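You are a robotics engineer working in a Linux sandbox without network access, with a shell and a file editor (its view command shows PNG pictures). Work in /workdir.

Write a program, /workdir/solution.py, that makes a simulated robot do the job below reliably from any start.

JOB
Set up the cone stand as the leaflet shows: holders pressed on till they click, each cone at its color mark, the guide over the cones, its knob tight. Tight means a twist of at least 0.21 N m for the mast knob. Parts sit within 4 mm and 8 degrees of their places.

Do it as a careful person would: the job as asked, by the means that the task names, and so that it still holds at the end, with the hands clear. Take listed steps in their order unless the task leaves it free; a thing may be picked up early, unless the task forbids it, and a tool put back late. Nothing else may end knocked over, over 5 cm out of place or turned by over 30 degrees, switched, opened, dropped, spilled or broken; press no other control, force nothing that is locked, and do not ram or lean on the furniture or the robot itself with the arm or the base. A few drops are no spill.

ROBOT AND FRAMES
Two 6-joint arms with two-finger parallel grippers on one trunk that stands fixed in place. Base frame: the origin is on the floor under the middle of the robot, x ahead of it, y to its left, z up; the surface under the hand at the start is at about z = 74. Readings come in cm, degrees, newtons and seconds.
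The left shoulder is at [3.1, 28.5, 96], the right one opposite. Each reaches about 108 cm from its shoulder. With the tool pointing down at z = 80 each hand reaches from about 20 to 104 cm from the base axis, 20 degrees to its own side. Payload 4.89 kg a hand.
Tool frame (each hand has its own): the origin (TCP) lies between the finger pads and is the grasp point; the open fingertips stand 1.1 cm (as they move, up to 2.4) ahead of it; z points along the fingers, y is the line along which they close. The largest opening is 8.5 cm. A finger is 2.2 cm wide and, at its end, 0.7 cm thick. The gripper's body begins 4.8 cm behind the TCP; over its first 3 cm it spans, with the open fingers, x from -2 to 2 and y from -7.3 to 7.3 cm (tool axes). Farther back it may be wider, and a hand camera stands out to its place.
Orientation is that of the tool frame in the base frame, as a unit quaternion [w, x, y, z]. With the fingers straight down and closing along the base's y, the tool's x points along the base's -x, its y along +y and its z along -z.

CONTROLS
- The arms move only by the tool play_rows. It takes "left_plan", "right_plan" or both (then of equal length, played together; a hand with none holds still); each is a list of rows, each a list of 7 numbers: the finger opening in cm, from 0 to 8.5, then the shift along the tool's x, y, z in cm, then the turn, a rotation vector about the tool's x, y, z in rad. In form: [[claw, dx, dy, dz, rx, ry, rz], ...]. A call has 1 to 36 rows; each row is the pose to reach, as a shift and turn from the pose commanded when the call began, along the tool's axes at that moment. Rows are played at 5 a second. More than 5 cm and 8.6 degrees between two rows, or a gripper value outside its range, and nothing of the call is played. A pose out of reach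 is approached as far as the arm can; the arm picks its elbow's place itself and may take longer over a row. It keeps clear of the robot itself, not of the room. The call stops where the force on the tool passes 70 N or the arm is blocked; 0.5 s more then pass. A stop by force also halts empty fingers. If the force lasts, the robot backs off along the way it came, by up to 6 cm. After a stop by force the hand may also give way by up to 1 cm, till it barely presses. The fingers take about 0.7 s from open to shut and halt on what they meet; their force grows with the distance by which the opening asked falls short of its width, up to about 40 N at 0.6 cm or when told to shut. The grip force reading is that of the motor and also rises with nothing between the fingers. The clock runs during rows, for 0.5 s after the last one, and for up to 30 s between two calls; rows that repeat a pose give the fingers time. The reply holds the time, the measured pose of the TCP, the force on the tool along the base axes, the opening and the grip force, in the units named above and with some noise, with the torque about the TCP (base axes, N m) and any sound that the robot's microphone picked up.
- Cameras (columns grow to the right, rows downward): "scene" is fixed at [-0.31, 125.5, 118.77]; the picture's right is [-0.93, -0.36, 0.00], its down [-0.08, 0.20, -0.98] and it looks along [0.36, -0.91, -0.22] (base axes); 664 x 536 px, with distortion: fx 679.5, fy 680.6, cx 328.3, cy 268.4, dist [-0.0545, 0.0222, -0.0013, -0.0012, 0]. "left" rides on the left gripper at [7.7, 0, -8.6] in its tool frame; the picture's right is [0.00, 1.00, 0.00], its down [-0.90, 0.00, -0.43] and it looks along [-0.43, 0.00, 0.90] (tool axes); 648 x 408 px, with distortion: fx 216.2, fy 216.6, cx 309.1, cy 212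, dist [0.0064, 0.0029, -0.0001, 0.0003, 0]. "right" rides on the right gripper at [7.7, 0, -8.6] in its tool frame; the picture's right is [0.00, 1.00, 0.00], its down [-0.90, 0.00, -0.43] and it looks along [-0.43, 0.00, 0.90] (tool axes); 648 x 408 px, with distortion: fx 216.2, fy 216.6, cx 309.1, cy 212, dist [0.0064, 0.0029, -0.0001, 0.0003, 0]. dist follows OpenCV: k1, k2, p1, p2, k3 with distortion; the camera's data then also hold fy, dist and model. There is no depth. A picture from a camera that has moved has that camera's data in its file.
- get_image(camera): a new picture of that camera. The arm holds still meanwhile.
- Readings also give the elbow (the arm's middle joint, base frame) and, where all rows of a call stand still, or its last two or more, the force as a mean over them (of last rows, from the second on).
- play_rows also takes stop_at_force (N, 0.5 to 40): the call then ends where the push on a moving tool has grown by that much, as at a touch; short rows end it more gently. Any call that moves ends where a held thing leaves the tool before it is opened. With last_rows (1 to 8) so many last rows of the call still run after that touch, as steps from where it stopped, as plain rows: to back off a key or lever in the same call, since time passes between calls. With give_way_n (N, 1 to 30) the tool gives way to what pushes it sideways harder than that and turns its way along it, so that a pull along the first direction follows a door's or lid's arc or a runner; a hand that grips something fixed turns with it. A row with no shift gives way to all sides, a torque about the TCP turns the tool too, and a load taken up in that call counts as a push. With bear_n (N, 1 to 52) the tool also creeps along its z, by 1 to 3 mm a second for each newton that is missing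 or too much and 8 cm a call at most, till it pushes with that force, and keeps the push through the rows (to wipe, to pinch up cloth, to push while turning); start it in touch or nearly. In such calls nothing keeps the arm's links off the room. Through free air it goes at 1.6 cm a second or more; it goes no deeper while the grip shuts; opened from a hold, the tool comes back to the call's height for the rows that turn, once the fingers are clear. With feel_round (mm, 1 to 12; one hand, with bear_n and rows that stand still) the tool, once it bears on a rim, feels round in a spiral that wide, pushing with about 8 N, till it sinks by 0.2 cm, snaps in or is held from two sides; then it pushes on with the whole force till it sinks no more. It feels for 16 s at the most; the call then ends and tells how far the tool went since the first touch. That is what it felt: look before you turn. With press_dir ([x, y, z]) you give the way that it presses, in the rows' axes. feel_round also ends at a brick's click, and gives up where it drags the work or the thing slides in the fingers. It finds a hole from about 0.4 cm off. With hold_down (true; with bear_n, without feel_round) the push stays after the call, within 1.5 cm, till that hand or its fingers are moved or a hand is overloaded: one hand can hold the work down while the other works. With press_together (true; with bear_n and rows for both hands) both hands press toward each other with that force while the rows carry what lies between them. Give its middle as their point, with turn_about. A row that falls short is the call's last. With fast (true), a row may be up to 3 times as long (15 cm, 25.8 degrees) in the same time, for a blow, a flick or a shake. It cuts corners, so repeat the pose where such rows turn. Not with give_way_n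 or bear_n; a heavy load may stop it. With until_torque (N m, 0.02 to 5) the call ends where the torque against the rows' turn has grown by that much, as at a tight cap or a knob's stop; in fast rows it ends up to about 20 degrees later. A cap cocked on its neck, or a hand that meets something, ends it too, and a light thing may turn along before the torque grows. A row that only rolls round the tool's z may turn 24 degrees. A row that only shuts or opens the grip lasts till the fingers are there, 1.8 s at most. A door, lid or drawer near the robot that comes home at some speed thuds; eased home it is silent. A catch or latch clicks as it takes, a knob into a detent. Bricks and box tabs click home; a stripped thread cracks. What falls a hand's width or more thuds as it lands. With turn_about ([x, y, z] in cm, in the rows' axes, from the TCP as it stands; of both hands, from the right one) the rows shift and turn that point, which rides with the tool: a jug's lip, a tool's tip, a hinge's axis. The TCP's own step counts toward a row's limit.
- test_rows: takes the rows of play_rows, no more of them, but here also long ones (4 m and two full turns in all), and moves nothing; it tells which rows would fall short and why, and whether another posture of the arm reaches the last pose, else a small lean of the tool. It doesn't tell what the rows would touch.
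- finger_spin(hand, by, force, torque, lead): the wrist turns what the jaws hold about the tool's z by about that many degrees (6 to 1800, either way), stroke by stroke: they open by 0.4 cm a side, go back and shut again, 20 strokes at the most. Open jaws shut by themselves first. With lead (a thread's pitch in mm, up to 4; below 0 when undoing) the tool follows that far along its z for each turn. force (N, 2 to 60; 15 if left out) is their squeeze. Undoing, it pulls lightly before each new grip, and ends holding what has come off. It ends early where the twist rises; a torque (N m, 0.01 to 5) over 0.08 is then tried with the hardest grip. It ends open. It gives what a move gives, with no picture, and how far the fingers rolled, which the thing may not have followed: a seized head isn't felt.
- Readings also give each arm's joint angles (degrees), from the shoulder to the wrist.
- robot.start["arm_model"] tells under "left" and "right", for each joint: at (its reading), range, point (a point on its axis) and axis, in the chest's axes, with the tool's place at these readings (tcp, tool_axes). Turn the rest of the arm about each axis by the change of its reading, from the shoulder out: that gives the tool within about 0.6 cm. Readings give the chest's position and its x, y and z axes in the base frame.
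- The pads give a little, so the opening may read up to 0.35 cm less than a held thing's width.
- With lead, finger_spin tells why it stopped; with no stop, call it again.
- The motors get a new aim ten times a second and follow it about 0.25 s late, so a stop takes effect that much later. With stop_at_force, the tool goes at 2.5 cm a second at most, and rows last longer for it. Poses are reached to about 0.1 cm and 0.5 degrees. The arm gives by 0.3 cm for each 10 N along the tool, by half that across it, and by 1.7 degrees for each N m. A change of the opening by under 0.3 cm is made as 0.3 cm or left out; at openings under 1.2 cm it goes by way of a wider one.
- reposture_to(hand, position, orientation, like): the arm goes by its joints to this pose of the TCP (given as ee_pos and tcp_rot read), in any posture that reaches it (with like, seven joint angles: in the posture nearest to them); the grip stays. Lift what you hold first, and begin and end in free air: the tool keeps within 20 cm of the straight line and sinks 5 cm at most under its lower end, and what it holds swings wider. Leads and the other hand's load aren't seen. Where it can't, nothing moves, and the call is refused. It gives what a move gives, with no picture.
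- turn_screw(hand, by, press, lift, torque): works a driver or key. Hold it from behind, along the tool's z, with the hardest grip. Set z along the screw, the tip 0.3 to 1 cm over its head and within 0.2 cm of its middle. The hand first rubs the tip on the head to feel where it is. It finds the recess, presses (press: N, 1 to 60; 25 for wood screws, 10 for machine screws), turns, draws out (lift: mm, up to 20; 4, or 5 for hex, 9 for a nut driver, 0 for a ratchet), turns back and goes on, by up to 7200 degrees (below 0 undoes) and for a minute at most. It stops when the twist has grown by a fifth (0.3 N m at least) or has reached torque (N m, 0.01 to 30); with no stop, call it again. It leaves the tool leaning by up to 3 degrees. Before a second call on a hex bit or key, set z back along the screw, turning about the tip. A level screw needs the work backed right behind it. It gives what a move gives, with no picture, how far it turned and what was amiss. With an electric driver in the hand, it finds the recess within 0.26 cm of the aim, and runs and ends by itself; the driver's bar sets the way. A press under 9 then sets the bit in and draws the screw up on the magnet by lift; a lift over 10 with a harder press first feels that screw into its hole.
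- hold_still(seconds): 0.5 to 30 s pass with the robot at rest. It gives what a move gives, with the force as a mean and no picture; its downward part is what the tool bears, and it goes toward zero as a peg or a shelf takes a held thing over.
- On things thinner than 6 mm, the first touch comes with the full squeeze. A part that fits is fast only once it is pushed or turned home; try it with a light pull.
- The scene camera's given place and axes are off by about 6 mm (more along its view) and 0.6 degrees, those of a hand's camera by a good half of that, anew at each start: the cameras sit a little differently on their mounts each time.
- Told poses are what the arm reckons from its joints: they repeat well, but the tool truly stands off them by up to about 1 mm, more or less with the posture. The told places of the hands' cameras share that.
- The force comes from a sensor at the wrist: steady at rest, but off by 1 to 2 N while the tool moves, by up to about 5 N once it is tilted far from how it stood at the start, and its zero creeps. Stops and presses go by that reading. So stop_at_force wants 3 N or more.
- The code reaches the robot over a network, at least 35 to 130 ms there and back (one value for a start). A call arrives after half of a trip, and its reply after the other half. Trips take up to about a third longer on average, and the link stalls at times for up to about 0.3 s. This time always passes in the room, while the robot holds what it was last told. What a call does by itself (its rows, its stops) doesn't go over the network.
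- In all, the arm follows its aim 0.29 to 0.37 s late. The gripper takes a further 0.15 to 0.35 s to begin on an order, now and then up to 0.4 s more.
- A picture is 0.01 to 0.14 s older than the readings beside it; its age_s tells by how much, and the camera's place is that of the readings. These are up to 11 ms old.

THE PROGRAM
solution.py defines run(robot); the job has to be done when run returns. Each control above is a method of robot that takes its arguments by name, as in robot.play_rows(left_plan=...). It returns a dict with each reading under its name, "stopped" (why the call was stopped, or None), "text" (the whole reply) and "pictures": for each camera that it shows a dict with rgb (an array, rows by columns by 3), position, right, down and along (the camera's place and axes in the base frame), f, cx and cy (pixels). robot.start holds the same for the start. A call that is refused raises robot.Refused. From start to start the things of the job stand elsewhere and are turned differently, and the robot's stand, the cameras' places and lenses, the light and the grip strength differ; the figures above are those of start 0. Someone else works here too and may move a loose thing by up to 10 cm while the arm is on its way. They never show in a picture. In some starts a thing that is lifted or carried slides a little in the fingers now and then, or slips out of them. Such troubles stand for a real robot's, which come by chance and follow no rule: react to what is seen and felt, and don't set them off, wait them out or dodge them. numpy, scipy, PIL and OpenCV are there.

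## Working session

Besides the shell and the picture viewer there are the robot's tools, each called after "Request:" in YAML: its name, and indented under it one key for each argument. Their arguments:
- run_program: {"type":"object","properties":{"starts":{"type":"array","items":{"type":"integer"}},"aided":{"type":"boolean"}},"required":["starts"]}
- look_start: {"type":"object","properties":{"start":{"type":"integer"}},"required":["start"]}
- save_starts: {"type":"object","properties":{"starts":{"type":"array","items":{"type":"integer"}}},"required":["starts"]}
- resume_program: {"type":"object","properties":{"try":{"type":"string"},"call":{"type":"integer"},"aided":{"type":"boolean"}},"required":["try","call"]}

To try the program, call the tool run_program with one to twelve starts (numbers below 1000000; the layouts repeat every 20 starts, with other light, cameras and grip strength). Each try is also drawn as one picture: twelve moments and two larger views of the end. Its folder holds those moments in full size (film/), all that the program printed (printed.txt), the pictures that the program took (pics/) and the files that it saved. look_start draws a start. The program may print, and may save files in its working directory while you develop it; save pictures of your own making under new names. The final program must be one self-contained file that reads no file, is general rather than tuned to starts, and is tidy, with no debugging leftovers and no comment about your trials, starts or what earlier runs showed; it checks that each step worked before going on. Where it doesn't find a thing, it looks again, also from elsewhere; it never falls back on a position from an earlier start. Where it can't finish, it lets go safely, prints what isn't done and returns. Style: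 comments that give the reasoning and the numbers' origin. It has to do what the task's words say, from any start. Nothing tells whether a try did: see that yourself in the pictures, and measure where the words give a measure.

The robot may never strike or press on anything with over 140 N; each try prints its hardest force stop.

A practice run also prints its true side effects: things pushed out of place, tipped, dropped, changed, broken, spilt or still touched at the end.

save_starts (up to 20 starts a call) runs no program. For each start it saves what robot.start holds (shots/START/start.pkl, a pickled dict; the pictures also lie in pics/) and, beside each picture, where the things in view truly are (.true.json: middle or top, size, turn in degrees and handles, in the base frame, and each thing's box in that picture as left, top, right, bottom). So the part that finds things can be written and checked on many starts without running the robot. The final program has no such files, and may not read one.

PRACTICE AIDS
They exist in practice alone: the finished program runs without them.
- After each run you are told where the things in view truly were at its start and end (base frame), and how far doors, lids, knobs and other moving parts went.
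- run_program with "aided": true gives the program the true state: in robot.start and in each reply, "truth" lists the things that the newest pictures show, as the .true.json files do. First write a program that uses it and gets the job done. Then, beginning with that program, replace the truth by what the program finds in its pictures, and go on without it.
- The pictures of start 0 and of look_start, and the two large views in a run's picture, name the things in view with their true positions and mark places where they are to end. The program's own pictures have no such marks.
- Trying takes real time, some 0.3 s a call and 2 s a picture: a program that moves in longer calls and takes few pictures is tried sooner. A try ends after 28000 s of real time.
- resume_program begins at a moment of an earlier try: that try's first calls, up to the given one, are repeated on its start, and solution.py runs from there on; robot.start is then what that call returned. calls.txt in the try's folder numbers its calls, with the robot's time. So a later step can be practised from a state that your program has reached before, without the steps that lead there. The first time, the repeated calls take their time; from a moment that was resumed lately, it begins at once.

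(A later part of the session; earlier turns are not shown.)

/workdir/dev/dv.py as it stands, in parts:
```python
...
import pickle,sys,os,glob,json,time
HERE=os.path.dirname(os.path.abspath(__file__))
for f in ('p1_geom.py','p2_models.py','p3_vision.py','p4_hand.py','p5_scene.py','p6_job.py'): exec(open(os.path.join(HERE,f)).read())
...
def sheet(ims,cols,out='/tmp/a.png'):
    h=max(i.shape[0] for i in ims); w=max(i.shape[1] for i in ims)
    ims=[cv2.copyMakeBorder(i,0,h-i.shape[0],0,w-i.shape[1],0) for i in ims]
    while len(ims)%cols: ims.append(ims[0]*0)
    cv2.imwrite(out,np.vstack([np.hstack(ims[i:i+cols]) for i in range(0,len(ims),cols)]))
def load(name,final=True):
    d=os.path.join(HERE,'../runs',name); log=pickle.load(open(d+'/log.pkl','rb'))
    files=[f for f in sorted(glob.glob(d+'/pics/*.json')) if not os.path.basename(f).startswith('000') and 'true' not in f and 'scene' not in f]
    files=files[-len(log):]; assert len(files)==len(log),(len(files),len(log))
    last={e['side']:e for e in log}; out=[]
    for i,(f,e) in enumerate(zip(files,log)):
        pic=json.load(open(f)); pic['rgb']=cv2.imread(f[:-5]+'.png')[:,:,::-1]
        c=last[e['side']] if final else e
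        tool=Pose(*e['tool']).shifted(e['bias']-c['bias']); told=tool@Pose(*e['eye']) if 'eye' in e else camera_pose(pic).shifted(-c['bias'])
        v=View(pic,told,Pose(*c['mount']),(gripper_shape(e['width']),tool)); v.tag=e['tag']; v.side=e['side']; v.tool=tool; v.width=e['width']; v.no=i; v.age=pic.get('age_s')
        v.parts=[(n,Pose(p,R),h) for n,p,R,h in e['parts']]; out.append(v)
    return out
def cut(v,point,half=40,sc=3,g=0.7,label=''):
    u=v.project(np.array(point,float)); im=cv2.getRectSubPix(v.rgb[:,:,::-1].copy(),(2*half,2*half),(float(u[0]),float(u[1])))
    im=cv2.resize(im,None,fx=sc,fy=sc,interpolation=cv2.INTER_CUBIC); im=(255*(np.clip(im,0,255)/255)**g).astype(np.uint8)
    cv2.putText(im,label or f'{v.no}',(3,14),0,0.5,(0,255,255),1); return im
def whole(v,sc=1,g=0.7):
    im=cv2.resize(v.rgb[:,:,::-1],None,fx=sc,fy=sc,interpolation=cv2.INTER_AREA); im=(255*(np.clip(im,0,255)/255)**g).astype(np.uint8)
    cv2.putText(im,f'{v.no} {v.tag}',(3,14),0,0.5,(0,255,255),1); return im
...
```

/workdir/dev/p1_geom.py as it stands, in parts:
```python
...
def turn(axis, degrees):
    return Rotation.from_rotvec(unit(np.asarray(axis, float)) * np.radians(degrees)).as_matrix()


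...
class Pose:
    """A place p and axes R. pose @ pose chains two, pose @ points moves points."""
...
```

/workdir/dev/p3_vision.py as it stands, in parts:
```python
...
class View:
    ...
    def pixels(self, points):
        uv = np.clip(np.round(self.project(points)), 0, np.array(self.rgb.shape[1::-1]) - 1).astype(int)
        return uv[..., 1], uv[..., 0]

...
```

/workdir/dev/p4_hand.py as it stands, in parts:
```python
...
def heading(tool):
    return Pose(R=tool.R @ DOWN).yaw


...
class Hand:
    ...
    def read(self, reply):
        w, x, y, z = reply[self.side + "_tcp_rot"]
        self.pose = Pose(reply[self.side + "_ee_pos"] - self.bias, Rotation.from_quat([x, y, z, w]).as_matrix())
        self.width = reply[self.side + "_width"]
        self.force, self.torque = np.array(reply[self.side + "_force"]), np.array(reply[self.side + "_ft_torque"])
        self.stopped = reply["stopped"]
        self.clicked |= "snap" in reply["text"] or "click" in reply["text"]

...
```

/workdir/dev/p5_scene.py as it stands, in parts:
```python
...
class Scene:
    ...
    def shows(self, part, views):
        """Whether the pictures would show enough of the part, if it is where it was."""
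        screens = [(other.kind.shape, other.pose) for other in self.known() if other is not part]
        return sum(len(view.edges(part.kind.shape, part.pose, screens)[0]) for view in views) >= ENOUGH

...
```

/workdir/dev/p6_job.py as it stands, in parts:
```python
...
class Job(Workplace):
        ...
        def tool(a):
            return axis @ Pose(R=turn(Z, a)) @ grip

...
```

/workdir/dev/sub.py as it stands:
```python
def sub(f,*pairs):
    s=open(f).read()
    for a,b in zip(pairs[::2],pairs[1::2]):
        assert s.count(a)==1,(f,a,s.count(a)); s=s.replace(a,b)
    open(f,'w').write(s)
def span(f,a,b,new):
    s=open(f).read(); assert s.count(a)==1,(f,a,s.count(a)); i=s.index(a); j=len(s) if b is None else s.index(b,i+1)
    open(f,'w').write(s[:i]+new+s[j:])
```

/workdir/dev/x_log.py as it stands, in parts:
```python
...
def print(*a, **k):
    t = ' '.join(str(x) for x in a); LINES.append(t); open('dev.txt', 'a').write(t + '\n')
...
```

```bash
cd /workdir/runs; f(){ echo "=== $1"; grep -v -E "   turn|measure base|colours|SNAP mount|track base|   ends" $1/dev.txt | sed -n "/$2/,\$p" | cut -c1-170 | head -$3; }; f 026_start17 "plan 2.96" 95 | grep -v -E "peck [2-6]"; f 026_start0 "HEARD 443" 16; grep -h -E "stock cone|take_stock ..cone" 026_start1[5-8]/dev.txt | cut -c1-150 | head -40
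```

```text
=== 026_start17
   plan 2.96 False
   pick rod left heading 0 lean 60 tool tilt 27
   track rod 0.75 [50.889 43.301 75.464] -178.4 86.7 138
   track rod 0.81 [51.005 43.292 75.469] -178.4 86.5 140
Trouble with the rod: stopped in row 10 (left hand): the held thing left the tool.
SNAP free_hands  call 597 cpu 126
   stock rod 2 0.69 [46.972 36.057 75.519] 179 87 [0.42 0.34 0.41 0.4  0.69 0.68 0.65 0.47 0.51 0.5  0.56 0.41 0.39] 144
   take_stock ['rod'] True 12 s
MOUNT rod [46.972 36.057 75.519]
   track rod 0.73 [46.98  36.055 75.512] 179.4 87.0 147
   plan 3.0 False
   pick rod left heading -3 lean 50 tool tilt 37
   track rod 0.73 [46.98  36.057 75.512] 179.3 86.8 147
   track rod 0.74 [46.94  36.085 75.517] 179.2 86.6 149
   grip rod 0 0.73 pad [-0.007  0.033 -0.009] foot [-0.005 -0.119 -0.012] rot [ 0.089  0.019 -0.752] w 1.19 153
   grip rod 0.1 0.8 pad [-0.095  0.037 -0.058] foot [ 0.023 -0.126 -0.192] rot [ 0.073  0.729 -0.821] w 1.19 153
   measure mast 0.9 moved [-0.016 -0.012 -0.006] top [72.9   10.953 90.473] yaw 90.8 tilt 0.1 153
   peck 0 sunk 0.12 off [-0.017 -0.013] [ 2.7 -0.1  3.4] stop
   peck 1 sunk 0.13 off [ 0.103 -0.013] [ 2.4 -0.4  3.1] stop
   grip rod 0 0.79 pad [-0.007  0.004 -0.004] foot [-0.012  0.062  0.002] rot [-0.044 -0.034  0.276] w 1.19 156
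   grip rod 0.1 0.87 pad [ 0.008  0.011 -0.234] foot [-0.055  0.063 -0.164] rot [ 0.036 -0.385  0.317] w 1.19 156
   measure mast 0.91 moved [ 0.073 -0.008 -0.022] top [72.939 10.961 90.451] yaw 90.9 tilt 0.3 156
   peck 7 sunk 0.96 off [ 0.355 -0.025] [ 2.6 -0.6  1.8] None
   press 20 left [ 0.446 -0.068 -0.116] [ 1.  -0.1 20.1] False
   measure mast 0.84 moved [-0.051  0.035  0.033] top [72.88  10.947 90.484] yaw 90.6 tilt 0.3 157
   measure rod 0.87 moved [ 0.036 -0.018  0.012] top [ 72.882  10.939 103.046] yaw 179.9 tilt 0.2 157
MOUNT guide [55.722 10.873 75.925]
   track guide 0.91 [55.735 10.879 75.933] 0.4 0.0 158
   plan 2.06 False
   pick guide left heading -180 lean 10 tool tilt 10
   track guide 0.89 [55.741 10.894 75.905] 0.4 0.0 158
   track guide 0.9 [55.762 10.901 75.916] 0.3 0.0 160
   HEARD 698 heard: thud
Trouble with the guide: DROPPED at [ 56.   9. 100.].
SNAP free_hands  call 699 cpu 143
   stock guide 2 0.7 [57.552 11.338 76.321] 51 7 [0.7  0.56 0.57 0.59 0.43] 164
   take_stock ['guide'] True 54 s
MOUNT guide [57.552 11.338 76.321]
   track guide 0.78 [57.582 11.347 76.378] 50.9 7.0 167
   plan 1.33 False
   pick guide left heading -129 lean 0 tool tilt 7
   track guide 0.78 [57.586 11.34  76.351] 50.8 6.9 167
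   track guide 0.89 [57.613 11.334 76.33 ] 50.8 6.9 169
   grip guide 0 0.71 pad [ 0.009 -0.001  0.013] foot [ 0.009 -0.003  0.013] rot [ 0.095 -0.029 -0.026] w 2.81 173
   grip guide 0.1 0.72 pad [-0.008 -0.002  0.049] foot [-0.015 -0.004  0.049] rot [ 0.101 -0.278 -0.024] w 2.81 173
   measure mast 0.7 moved [-0.028 -0.05   0.004] top [72.925 10.941 90.483] yaw 88.6 tilt 0.3 173
   measure rod 0.79 moved [-0.056  0.017  0.011] top [ 72.956  10.934 103.056] yaw 179.9 tilt 0.1 173
   peck 0 sunk 1.06 off [ 0.016 -0.062] [-0.1 -0.3  0.1] None
   press 8 left [ 0.011 -0.065  0.078] [-0.8  0.4  7.3] False
   measure mast 0.77 moved [ 0.012  0.096 -0.001] top [73.14  10.929 90.477] yaw 90.9 tilt 0.8 174
   measure rod 0.7 moved [ 0.066  0.027 -0.025] top [ 73.408  10.886 103.024] yaw -179.9 tilt 1.0 174
   measure guide 0.62 moved [0.372 0.027 0.033] top [ 73.873  10.925 101.852] yaw -179.6 tilt 3.9 174
MOUNT knob [54.383 -7.655 74.887]
   track knob 0.93 [54.418 -7.639 74.886] 0.2 0.0 175
   plan 1.04 False
   pick knob left heading 0 lean 0 tool tilt 0
   track knob 0.79 [54.436 -7.623 74.887] 0.2 0.0 175
   track knob 0.7 [54.473 -7.63  74.886] 0.2 0.0 177
   HEARD 768 heard: thud
Trouble with the knob: DROPPED at [ 74.   7. 107.].
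SNAP free_hands  call 769 cpu 203
   on seat 0.3 [-0.003  0.004  0.125]
   stock knob 1 0.83 [73.889  6.886 76.487] 0 0 [0.83 0.34] 184
   take_stock ['knob'] True 14 s
MOUNT knob [73.889  6.886 76.487]
   track knob 0.88 [73.91   6.902 76.486] 0.2 0.0 185
   plan inf (array([ 55.854, -19.735,  74.893]), 0)
   pick knob right heading -75 lean 50 tool tilt 50
Trouble with the knob: stopped in row 6 (right hand): the force on the tool passed its limit at 93 N (the readings are from after the stop).
SNAP free_hands  call 804 cpu 227
   track knob 0.85 [73.905  6.871 76.49 ] 0.2 0.0 188
MOUNT knob [73.905  6.871 76.49 ]
   track knob 0.86 [73.935  6.893 76.49 ] 0.2 0.0 189
   plan inf (array([ 55.854, -19.735,  74.893]), 0)
   pick knob right heading -75 lean 50 tool tilt 50
Trouble with the knob: stopped in row 6 (right hand): the force on the tool passed its limit at 90 N (the readings are from after the stop).
SNAP free_hands  call 830 cpu 238
   track knob 0.83 [73.926  6.862 76.488] 0.2 0.0 192
MOUNT knob [73.926  6.862 76.488]
   track knob 0.87 [73.976  6.914 76.488] 0.2 0.0 193
   plan 5.19 False
   pick knob right heading 105 lean 50 tool tilt 50
Trouble with the knob: stopped in row 6 (right hand): the force on the tool passed its limit at 90 N (the readings are from after the stop).
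SNAP free_hands  call 855 cpu 246
   track knob 0.84 [73.952  6.9   76.479] 0.2 0.0 196
MOUNT knob [73.952  6.9   76.479]
   track knob 0.88 [73.999  6.854 76.479] 0.2 0.0 197
   plan 5.16 False
   pick knob right heading 105 lean 50 tool tilt 50
Trouble with the knob: stopped in row 6 (right hand): the force on the tool passed its limit at 94 N (the readings are from after the stop).
=== 026_start0
   HEARD 443 heard: thud
Trouble with the rod: DROPPED at [ 67.   3. 107.].
SNAP free_hands  call 444 cpu 66
   on seat 0.33 [  0.055  -0.012 -10.961]
   stock rod 3 0.77 [67.298  1.748 76.682] -179 15 [0.34 0.5  0.46 0.49 0.4  0.34 0.37 0.39 0.39 0.47 0.46 0.45 0.48 0.4  0.42 0.77 0.45 0.43 0.44 0.41 0.4  0.41 0.49 0.3
   take_stock ['rod'] True 19 s
MOUNT rod [67.298  1.748 76.682]
   track rod 0.72 [67.289  1.76  76.624] -179.6 14.5 116
   plan 1.75 False
   pick rod left heading 90 lean 20 tool tilt 6
   track rod 0.73 [67.301  1.767 76.576] -179.6 14.4 116
   track rod 0.81 [67.301  1.8   76.583] -179.1 13.9 118
Trouble with the rod: the fingers shut to 1.8 cm, not to 1.2.
SNAP free_hands  call 483 cpu 88
   track rod 0.74 [67.268  1.732 76.61 ] -179.4 14.7 121
MOUNT rod [67.268  1.732 76.61 ]
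   stock cone 0 0.92 [65.04  46.898 74.902] 1 0 [0.92 0.92 0.84 0.84 0.92 0.47 0.4 ] 10
   stock cone 0 0.92 [77.533 46.502 74.901] 1 0 [0.92 0.92 0.84 0.84 0.92 0.47 0.4 ] 10
   stock cone 0 0.84 [60.672 30.389 74.908] 1 0 [0.92 0.92 0.84 0.84 0.92 0.47 0.4 ] 10
   stock cone 0 0.84 [72.865 28.087 74.905] 1 0 [0.92 0.92 0.84 0.84 0.92 0.47 0.4 ] 10
   take_stock ['cone', 'cone', 'cone'] True 21 s
   stock cone 0 0.9 [77.567 46.511 74.914] 1 0 [0.9] 57
   take_stock ['cone'] True 2 s
   stock cone 3 0.62 [47.647  1.782 86.241] -64 155 [0.39 0.34 0.44 0.62] 76
   take_stock ['cone'] True 227 s
   stock cone 1 0.62 [58.579 14.972 77.235] 1 1 [0.62] 82
   take_stock ['cone'] True 23 s
   stock cone 0 0.94 [66.241 47.435 74.842] 0 0 [0.92 0.94 0.84 0.81 0.35] 10
   stock cone 0 0.92 [70.847 38.116 74.863] 0 0 [0.92 0.94 0.84 0.81 0.35] 10
   stock cone 0 0.84 [65.566 29.312 74.849] 0 0 [0.92 0.94 0.84 0.81 0.35] 10
   stock cone 0 0.81 [80.448 27.118 74.869] 0 0 [0.92 0.94 0.84 0.81 0.35] 10
   take_stock ['cone', 'cone', 'cone'] True 62 s
   stock cone 0 0.9 [66.384 47.448 74.858] 0 0 [0.9] 77
   take_stock ['cone'] True 3 s
   stock cone 0 0.88 [70.396 48.755 74.896] 0 0 [0.88 0.83 0.86 0.87 0.37 0.39 0.34 0.35] 10
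   stock cone 0 0.87 [50.882 34.663 74.889] 0 0 [0.88 0.83 0.86 0.87 0.37 0.39 0.34 0.35] 10
   stock cone 0 0.86 [54.192 47.957 74.905] 0 0 [0.88 0.83 0.86 0.87 0.37 0.39 0.34 0.35] 10
   stock cone 0 0.83 [69.563 37.821 74.887] 0 0 [0.88 0.83 0.86 0.87 0.37 0.39 0.34 0.35] 10
   take_stock ['cone', 'cone', 'cone'] True 21 s
   stock cone 0 0.88 [67.176 35.807 74.908] 0 0 [0.88 0.49 0.48 0.53 0.37] 69
   take_stock ['cone'] True 2 s
   stock cone 0 0.9 [68.73  31.955 74.903] 0 0 [0.88 0.9  0.79 0.8  0.34 0.45] 10
   stock cone 0 0.88 [78.881 47.165 74.924] 0 0 [0.88 0.9  0.79 0.8  0.34 0.45] 10
   stock cone 0 0.8 [56.915 39.615 74.891] 0 0 [0.88 0.9  0.79 0.8  0.34 0.45] 10
   stock cone 0 0.79 [66.48  45.953 74.921] 0 0 [0.88 0.9  0.79 0.8  0.34 0.45] 10
   take_stock ['cone', 'cone', 'cone'] True 50 s
   stock cone 2 0.73 [62.108 15.711 77.668] 86 94 [0.34 0.33 0.34 0.34 0.34 0.35 0.37 0.34 0.73 0.46 0.44 0.37 0.44 0.47 0.48 0.4  0.45] 69
   take_stock ['cone'] True 63 s
```

```bash
cd /workdir/dev; cat > /tmp/h.py <<'E'
exec(open('/workdir/dev/dv.py').read().replace("os.path.dirname(os.path.abspath(__file__))","'/workdir/dev'"))
E
cat > /tmp/q2.py <<'E'
exec(open('/tmp/h.py').read())
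ims=[]
V=load('026_start0'); ims+=[cut(V[i],(67,4,86),70,3,0.6,f'0:{i}') for i in (110,111,112)]
V=load('026_start18'); ims+=[cut(V[i],(82,4.7,86),70,3,0.6,f'18:{i}') for i in (97,99,100)]
V=load('026_start16'); ims+=[cut(V[i],(89,-4,75),70,3,0.6,f'16:{i}') for i in (119,120,121)]
sheet(ims,3)
E
python3 /tmp/q2.py
```

```text
(no output)
```

View /tmp/a.png

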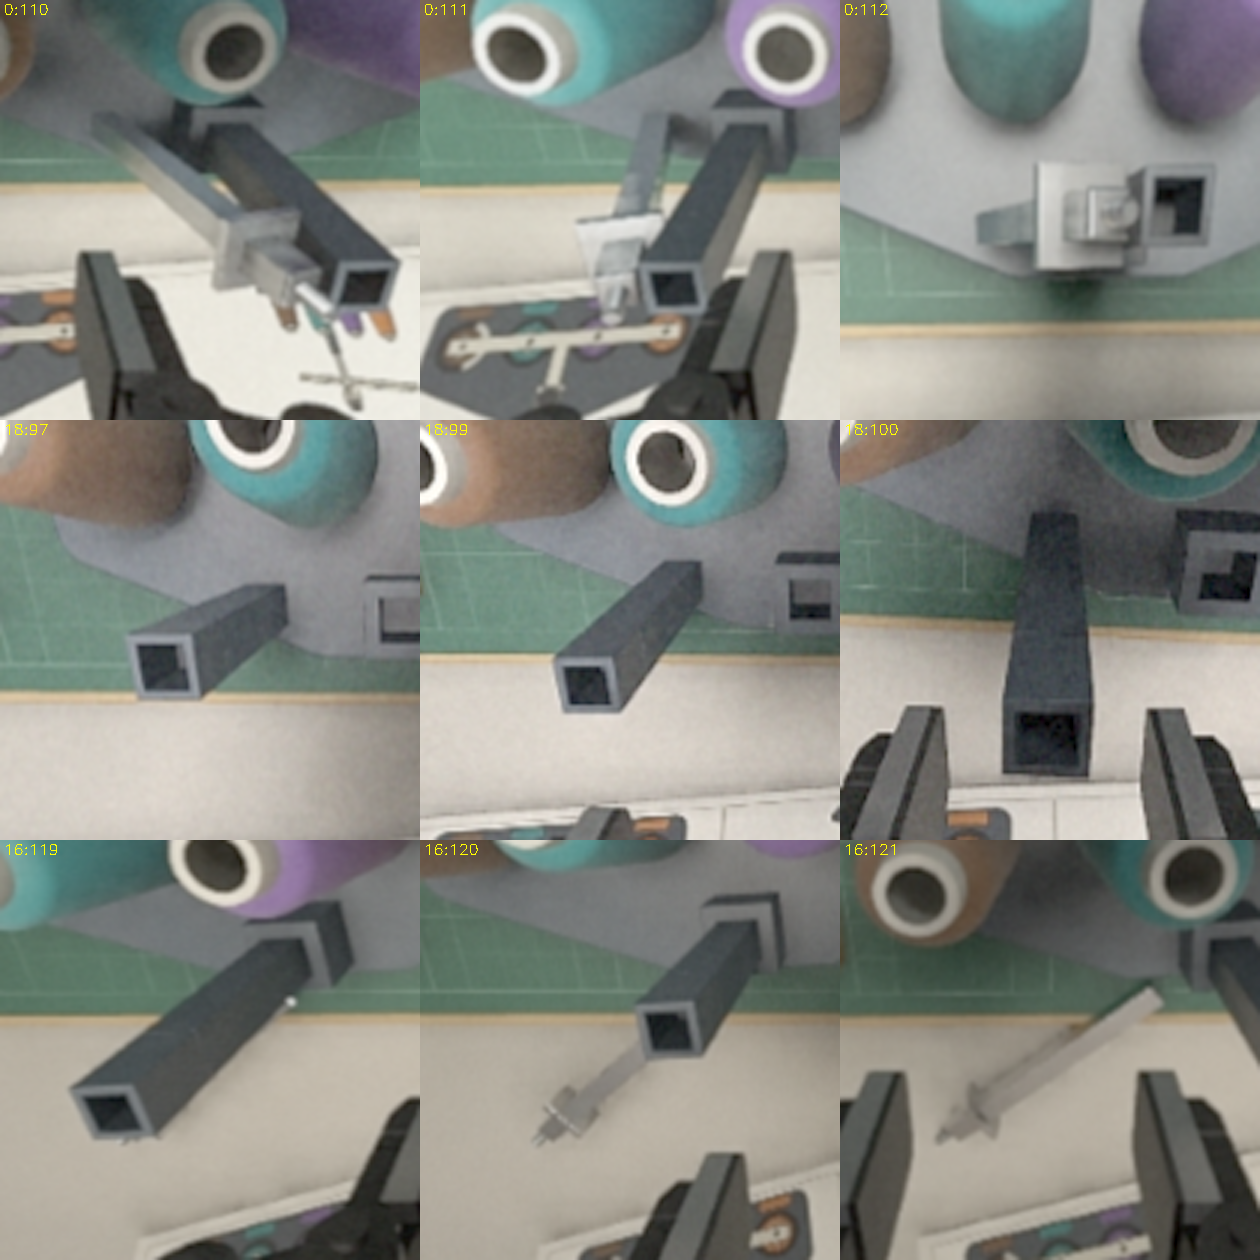

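```bash
cd /workdir/runs; grep -h leaflet 026_*/dev.txt; sed -n '797,806p' 026_start17/calls.txt; ls 026_start17/film; cat > /tmp/q3.py <<'E'
exec(open('/tmp/h.py').read())
V=load('026_start17'); ims=[whole(V[i],1,0.6) for i in (93,94,109,110,140,141)]
for i in (94,110,141): print(i,V[i].tool.p,heading(V[i].tool),V[i].width)
sheet(ims,2)
st=pickle.load(open('/workdir/runs/026_start17/snap_804.pkl','rb'))
for h in st['hands']:
    p=Pose(*h['pose']); print(h['side'],p.p,heading(p),180-p.tilt,p.up,h['force'])
E
python3 /tmp/q3.py
```

```text
   leaflet 0.74 (array([21.035, -2.07 , -0.849]), 5)
   leaflet 0.74 (array([19.311, -2.204, -0.837]), -3)
   leaflet 0.81 (array([25.513,  1.603, -0.833]), 18)
   leaflet 0.82 (array([19.69 , -9.918, -0.814]), 0)
   leaflet 0.78 (array([25.461, -5.121, -0.878]), 6)
   leaflet 0.85 (array([22.67 , -1.539, -0.863]), 0)
797 1283.0 s play_rows
798 1284.1 s play_rows
799 1284.1 s get_image
800 1290.7 s play_rows
801 1294.0 s play_rows
802 1295.1 s play_rows
803 1300.1 s play_rows
804 1302.7 s play_rows
805 1304.2 s play_rows
806 1306.2 s play_rows
00_0s.png
01_39s.png
02_115s.png
03_166s.png
04_236s.png
05_369s.png
06_508s.png
07_808s.png
08_947s.png
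09_1108s.png
10_1367s.png
11_1593s.png
94 [78.32 -4.98 77.2 ] -53.364784456968096 1.81
110 [78.19 -2.8  77.33] -51.40455774793713 1.81
141 [65.49 43.21 77.8 ] 0.5090364607379669 1.19
left [ 42.03  45.03 108.07] -0.3437736457600318 0.2562329355319264 [-0.002  0.004 -1.   ] [-0.2 -0.1  0.4]
right [76.624  1.738 96.146] -72.98259336745939 49.440849447947414 [-0.093  0.754 -0.65 ] [-0.6 -2.8  6.2]
```

View /tmp/a.png

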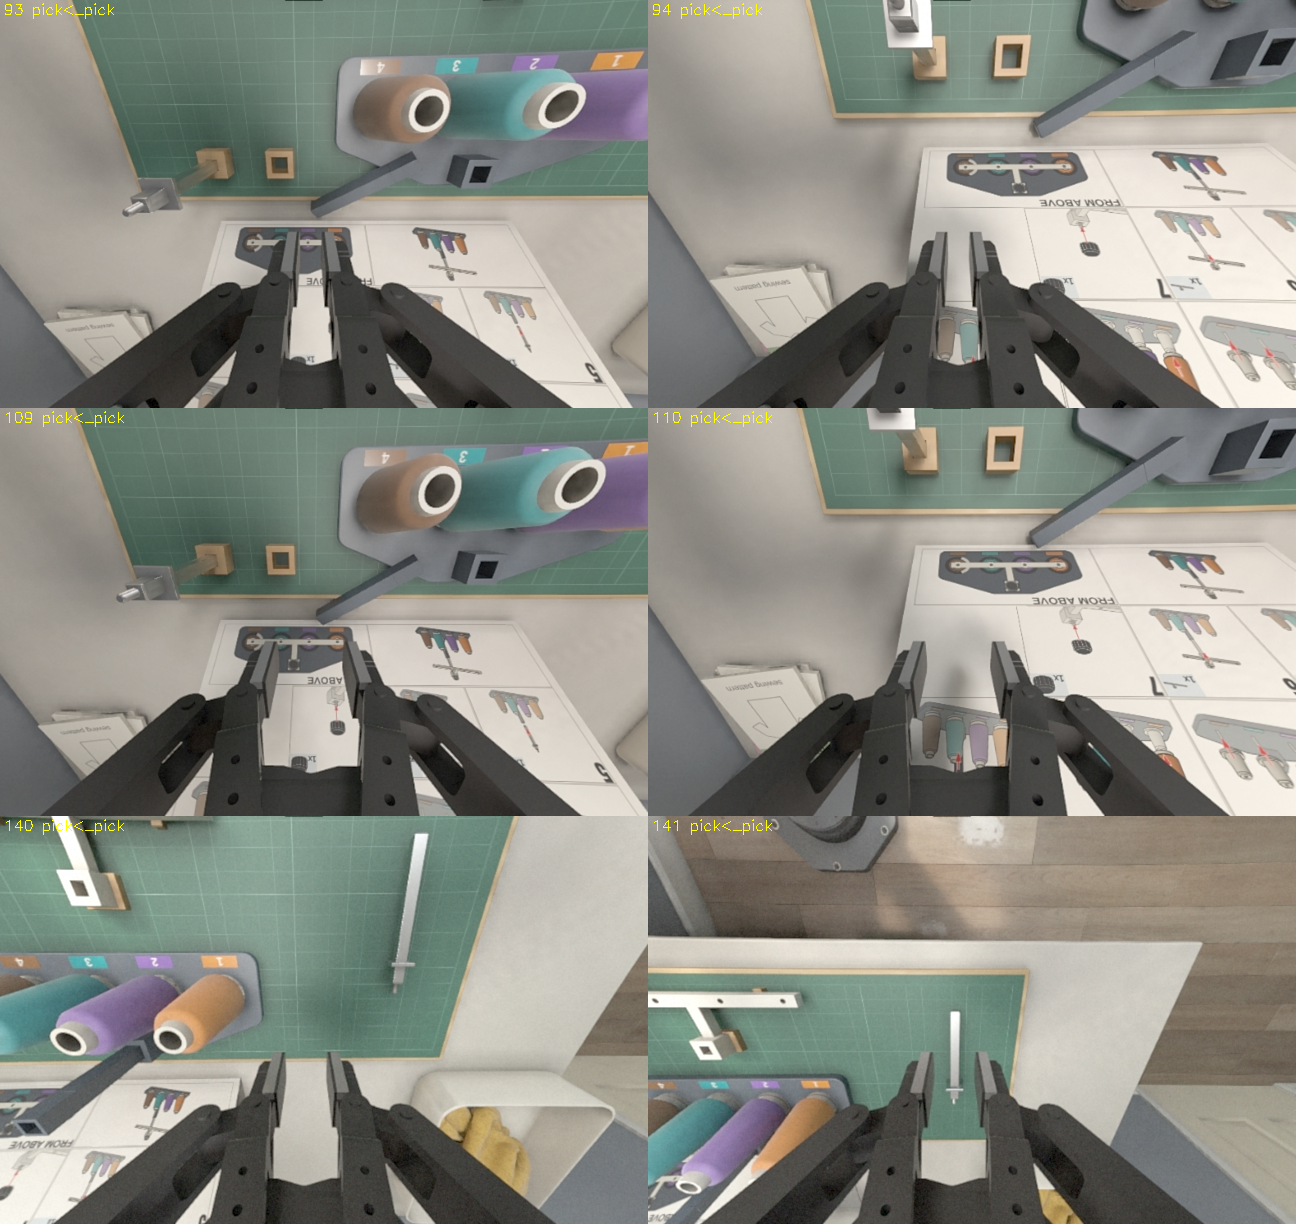

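View /workdir/runs/026_start17/film.png

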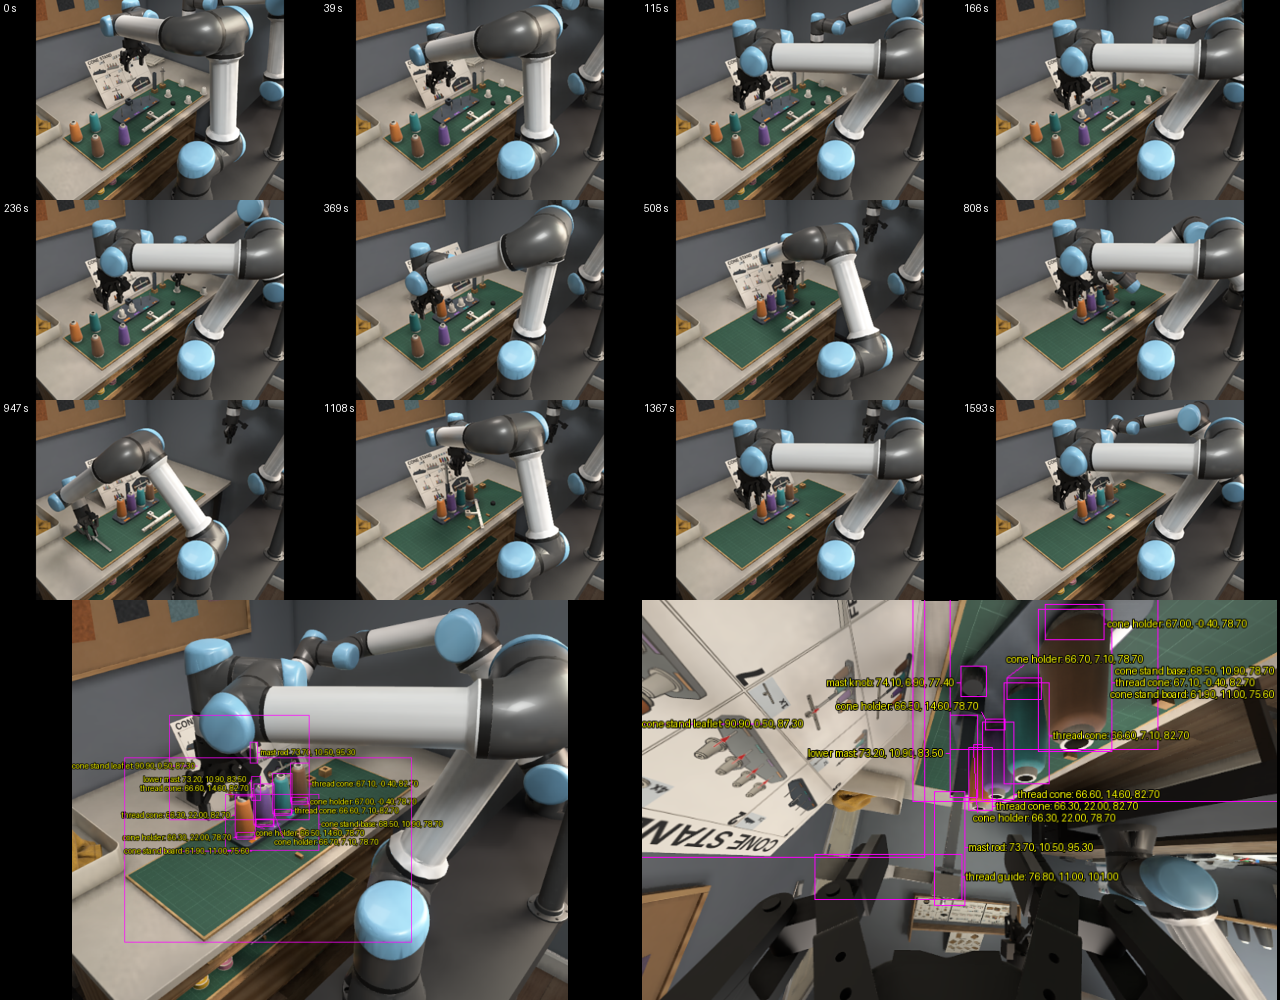

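```bash
cd /workdir/runs; ls 026_start17/pics | head -8; ls 026_start17/pics | tail -8; ls 026_start17/pics/*.png | wc -l; grep -c get_image 026_start17/calls.txt; cd ../dev; python3 - <<'E'
import sys; sys.path.insert(0,'/workdir/dev')
from sub import *
sub('dv.py',"files=files[-len(log):]; assert len(files)==len(log),(len(files),len(log))",
"""metas=[(f,np.array(json.load(open(f))['position'])) for f in files]; files=[]; k=0
    for e in log:
        want=(Pose(*e['tool'])@Pose(*e['eye'])).p+e['bias']
        while np.linalg.norm(metas[k][1]-want)>0.25: k+=1
        files.append(metas[k][0]); k+=1""")
E
cat > /tmp/q4.py <<'E'
exec(open('/tmp/h.py').read())
V=load('026_start17'); ims=[cut(V[i],(75.5,-1,76),60,3,0.6,f'17:{i}') for i in (89,90,91,92)]
V=load('026_start0'); ims+=[cut(V[i],(73.5,0.5,76),60,3,0.6,f'0:{i}') for i in (89,90,91,92)]
V=load('026_start15'); ims+=[cut(V[i],(89.1,1.9,75.5),30,6,0.5,f'15:{i}') for i in (167,169,194,196)]
sheet(ims,4)
E
python3 /tmp/q4.py
```

```text
000_left.json
000_left.png
000_right.json
000_right.png
000_scene.json
000_scene.png
003_left.json
003_left.png
977_left.json
977_left.png
980_left.json
980_left.png
984_left.json
984_left.png
997_left.json
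997_left.png
213
210Traceback (most recent call last):
  File "/tmp/q4.py", line 2, in <module>
    V=load('026_start17'); ims=[cut(V[i],(75.5,-1,76),60,3,0.6,f'17:{i}') for i in (89,90,91,92)]
  File "<string>", line 34, in load
IndexError: list index out of range
```

View /tmp/a.png

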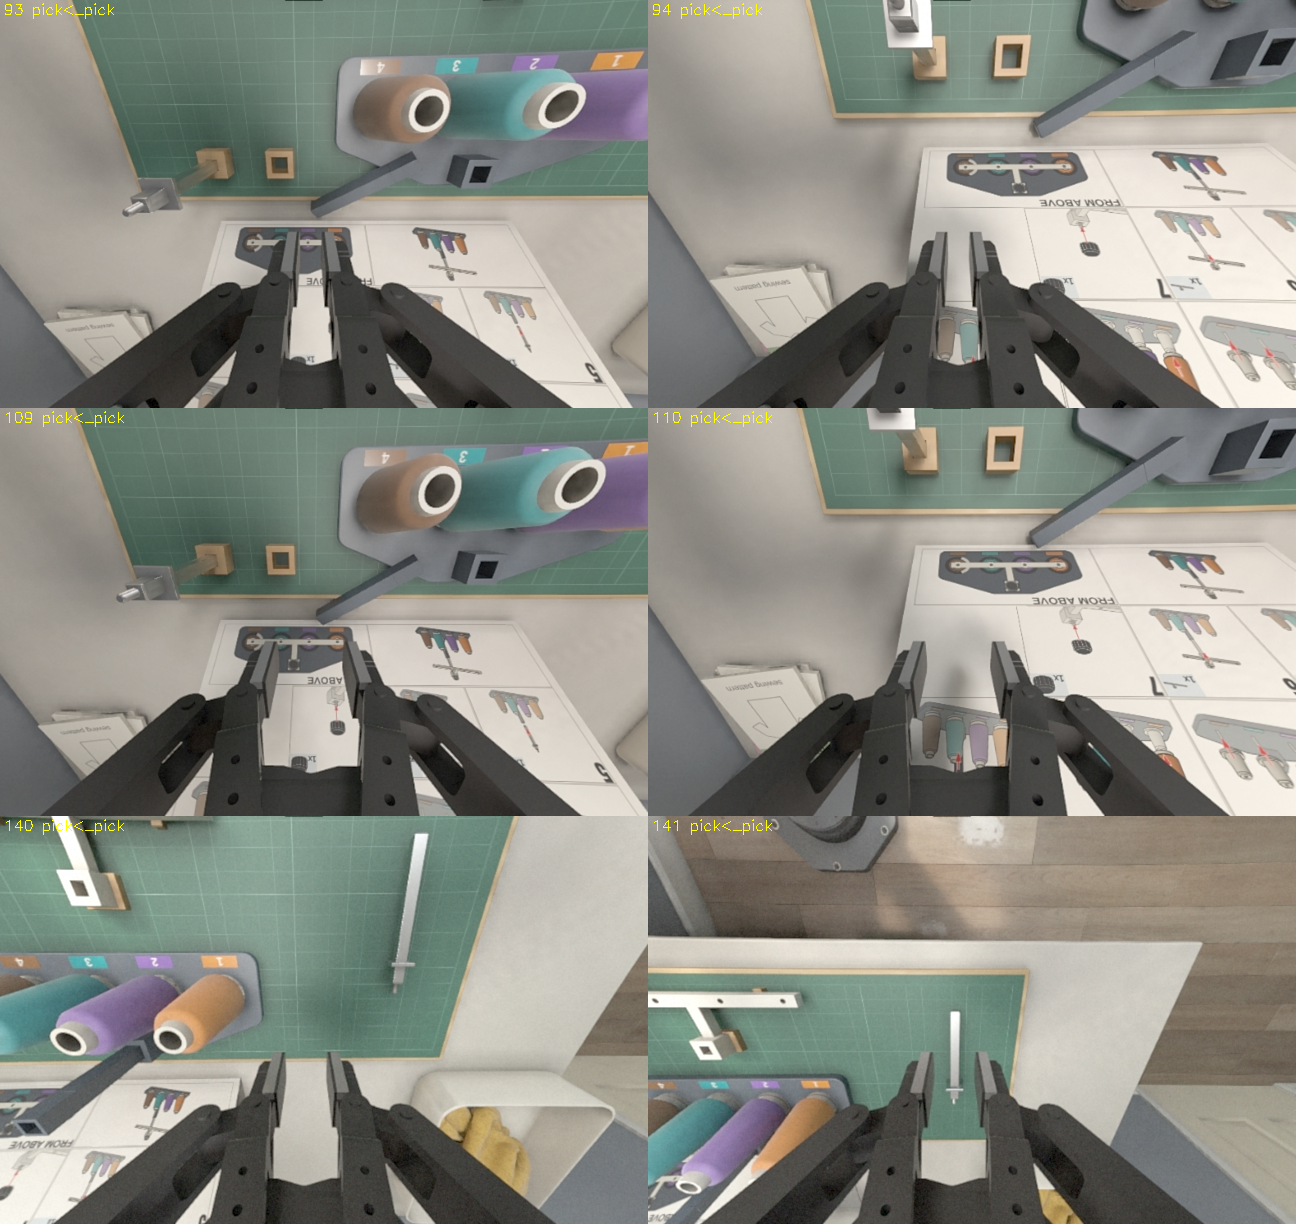

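```bash
cd /workdir/dev; sed -i "s|sorted(glob.glob(d+'/pics/\*.json'))|sorted(glob.glob(d+'/pics/*.json'),key=lambda f:int(os.path.basename(f).split('_')[0]))|" dv.py; python3 /tmp/q4.py
```

```text
(no output)
```

View /tmp/a.png

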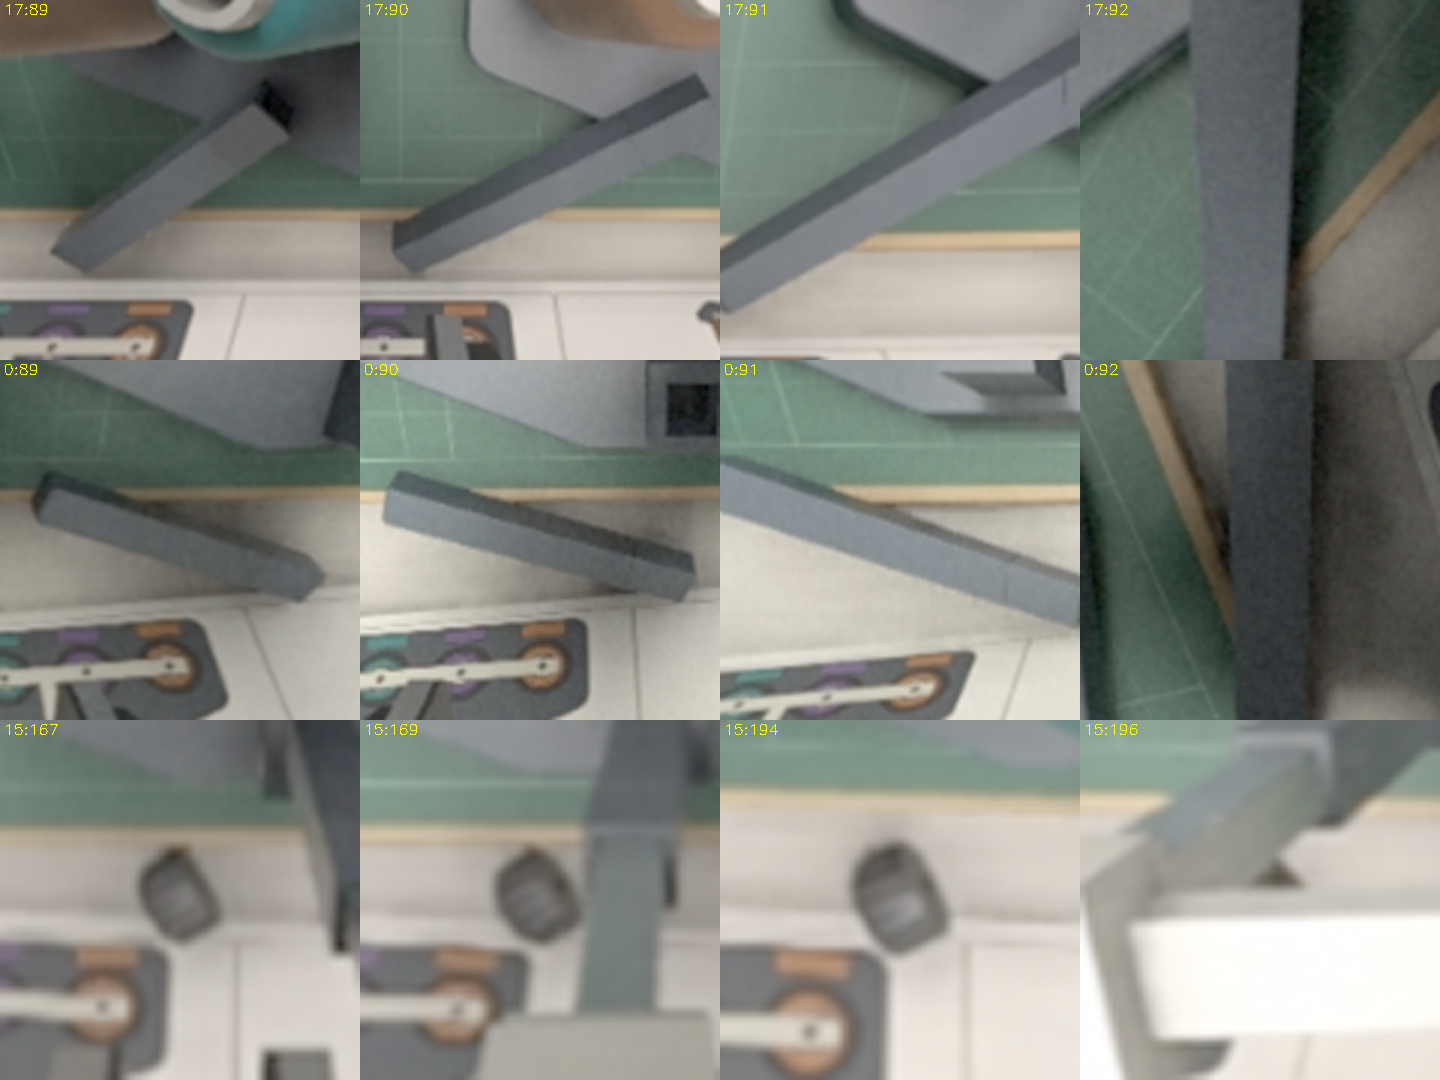

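```bash
cd /workdir/dev; cat > /tmp/q5.py <<'E'
exec(open('/tmp/h.py').read())
CORE={'cone':np.array([turn(Z,a)@(0.75*(3.05-0.095*z),0,z) for a in range(0,360,90) for z in (3,5.5,8)]),
 'holder':np.array([turn(Z,a)@(1.1,0,z) for a in range(0,360,90) for z in (1,2,3)]),
 'knob':np.array([turn(Z,a)@(0.9,0,z) for a in range(0,360,60) for z in (0.5,1.3)])}
out={k:[] for k in CORE}
for run in ['026_start15','026_start16','026_start17','026_start18','026_start19','026_start0','024_start9','024_start12','024_start6','025_start2','025_start5']:
    V=load(run); first={}
    for v in V[8:]:
        items=[(KINDS[n].shape,p) for n,p,h in v.parts]
        for i,(n,p,h) in enumerate(v.parts):
            if n not in CORE or h or (n=='holder' and len(V)>60 and v.no>55): continue
            pts=p@CORE[n]; ok=v.shows(pts,[it for j,it in enumerate(items) if j!=i and not (n=='cone' and v.parts[j][0] in('holder','base')) and not (n=='holder' and v.parts[j][0]=='base')])
            if ok.sum()<10 or np.linalg.norm(v.camera.p-p.p)<20: continue
            c=np.log(v.rgb[v.pixels(pts[ok])]+5); m=np.median(c,0)
            if n=='cone':
                key=next((k for k,f in first.items() if k[0]=='cone' and np.abs((m-m.mean())-(f-f.mean())).max()<0.3 and abs(m.mean()-f.mean())<0.7),('cone',len(first)))
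            else: key=(n,0)
            first.setdefault(key,m); d=c-first[key]; l=d.mean(1)
            out[n].append((np.percentile(l,25),np.percentile(l,75),np.percentile(np.abs(d-l[:,None]).max(1),65)))
    print(run,{k:np.round(np.exp(f)-5) .astype(int).tolist() for k,f in first.items()})
for n,a in out.items():
    a=np.array(a); print(n,len(a),'low',np.percentile(a[:,0],[1,5,50]),'high',np.percentile(a[:,1],[50,95,99]),'chroma',np.percentile(a[:,2],[50,95,99]))
d=pickle.load(open('../shots/0/start.pkl','rb'))
for side in ('left','right'):
    m=d['arm_model'][side]; print(side); print(np.round(np.c_[m['point'],m['axis']],2), m['at'], m['range'], d[side+'_elbow'], m['tcp'])
E
python3 /tmp/q5.py
```

```text
026_start15 {('holder', 0): [127, 120, 108], ('knob', 0): [78, 74, 71], ('cone', 2): [48, 94, 89], ('cone', 3): [96, 72, 110], ('cone', 4): [149, 92, 56], ('cone', 5): [54, 42, 32], ('cone', 6): [40, 30, 46], ('cone', 7): [46, 58, 47]}
026_start16 {('holder', 0): [120, 117, 107], ('knob', 0): [84, 81, 76], ('cone', 2): [73, 56, 91], ('cone', 3): [125, 72, 35], ('cone', 4): [36, 81, 78], ('cone', 5): [28, 22, 32], ('cone', 6): [87, 67, 54], ('cone', 7): [33, 24, 16], ('cone', 8): [56, 74, 71], ('cone', 9): [51, 27, 12]}
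026_start17 {('holder', 0): [141, 136, 127], ('knob', 0): [83, 81, 79], ('cone', 2): [46, 105, 104], ('cone', 3): [150, 90, 45], ('cone', 4): [122, 92, 71], ('cone', 5): [122, 98, 152], ('cone', 6): [52, 39, 30], ('cone', 7): [68, 96, 90], ('cone', 8): [50, 38, 61]}
026_start18 {('holder', 0): [153, 150, 136], ('cone', 1): [224, 132, 60], ('cone', 2): [56, 122, 117], ('knob', 0): [46, 46, 45], ('cone', 4): [118, 80, 56], ('cone', 5): [89, 65, 107], ('cone', 6): [38, 27, 47], ('cone', 7): [24, 43, 44], ('cone', 8): [47, 36, 28]}
026_start19 {('holder', 0): [141, 147, 141], ('knob', 0): [83, 87, 86], ('cone', 2): [43, 103, 105], ('cone', 3): [85, 70, 117], ('cone', 4): [79, 63, 48], ('cone', 5): [139, 90, 46]}
026_start0 {('holder', 0): [151, 156, 152], ('knob', 0): [117, 120, 118], ('cone', 2): [59, 132, 131], ('cone', 3): [110, 90, 149], ('cone', 4): [82, 62, 48], ('cone', 5): [51, 43, 65], ('cone', 6): [117, 72, 36], ('cone', 7): [27, 61, 61]}
024_start9 {('holder', 0): [158, 155, 149], ('knob', 0): [78, 76, 78], ('cone', 2): [23, 33, 33], ('cone', 3): [87, 66, 113], ('cone', 4): [160, 98, 50], ('cone', 5): [49, 113, 118], ('cone', 6): [103, 75, 60], ('cone', 7): [43, 31, 24]}
024_start12 {('holder', 0): [145, 139, 122], ('knob', 0): [85, 83, 77], ('cone', 2): [39, 28, 41], ('cone', 3): [40, 76, 70], ('cone', 4): [133, 73, 31], ('cone', 5): [94, 63, 43], ('cone', 6): [93, 65, 97]}
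024_start6 {('holder', 0): [102, 105, 98], ('knob', 0): [83, 86, 88], ('cone', 2): [41, 91, 93], ('cone', 3): [80, 63, 53], ('cone', 4): [117, 76, 43], ('cone', 5): [32, 26, 18], ('cone', 6): [70, 55, 87]}
025_start2 {('holder', 0): [192, 193, 189], ('knob', 0): [82, 84, 87], ('cone', 2): [159, 91, 48], ('cone', 3): [44, 90, 92], ('cone', 4): [45, 37, 56], ('cone', 5): [63, 47, 37], ('cone', 6): [99, 77, 123]}
025_start5 {('holder', 0): [146, 150, 143], ('knob', 0): [91, 92, 92], ('cone', 2): [42, 89, 87], ('cone', 3): [155, 96, 48], ('cone', 4): [75, 62, 49], ('cone', 5): [87, 72, 107], ('cone', 6): [31, 27, 21]}
cone 2210 low [-0.953 -0.773 -0.321] high [0.033 0.527 0.811] chroma [0.107 0.298 0.366]
holder 472 low [-0.741 -0.45  -0.017] high [0.237 0.584 0.726] chroma [0.02  0.057 0.072]
knob 465 low [-1.717 -1.289 -0.7  ] high [-0.354  0.155  0.368] chroma [0.03  0.068 0.183]
left
[[ 6.   42.    0.    0.    0.   -1.  ]
 [ 3.06 28.52  0.    0.21  0.98  0.  ]
 [ 3.06 28.52  0.    0.    0.    0.  ]
 [ 9.51 40.52 42.33  0.21  0.98  0.  ]
 [46.01 32.56 30.46 -0.21 -0.98  0.  ]
 [43.31 20.16 30.46  0.98 -0.21  0.  ]
 [53.08 18.02 20.46 -0.    0.    1.  ]] [12.29, 5.06, 0.0, 102.58, 107.65, 89.97, 12.27] [[-170.0, 170.0], [-95.0, 112.0], [0.0, 0.0], [2.0, 164.0], [-66.0, 273.0], [-170.0, 170.0], [-175.0, 175.0]] [9.49, 40.5, 138.31] [53.09, 18.01, 6.26]
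right
[[  6.   -42.     0.     0.     0.     1.  ]
 [  8.39 -28.41   0.     0.17   0.98   0.  ]
 [  8.39 -28.41   0.     0.     0.     0.  ]
 [  8.5  -41.73  42.43   0.17   0.98   0.  ]
 [ 46.81 -48.45  37.52  -0.17  -0.98   0.  ]
 [ 49.   -35.95  37.52  -0.98   0.17  -0.  ]
 [ 58.86 -37.71  27.53   0.    -0.    -1.  ]] [-9.96, 3.26, 0.0, 93.95, 97.29, 90.17, -9.94] [[-170.0, 170.0], [-95.0, 112.0], [0.0, 0.0], [2.0, 164.0], [-66.0, 273.0], [-170.0, 170.0], [-175.0, 175.0]] [8.5, -41.7, 138.41] [58.87, -37.75, 13.33]
```

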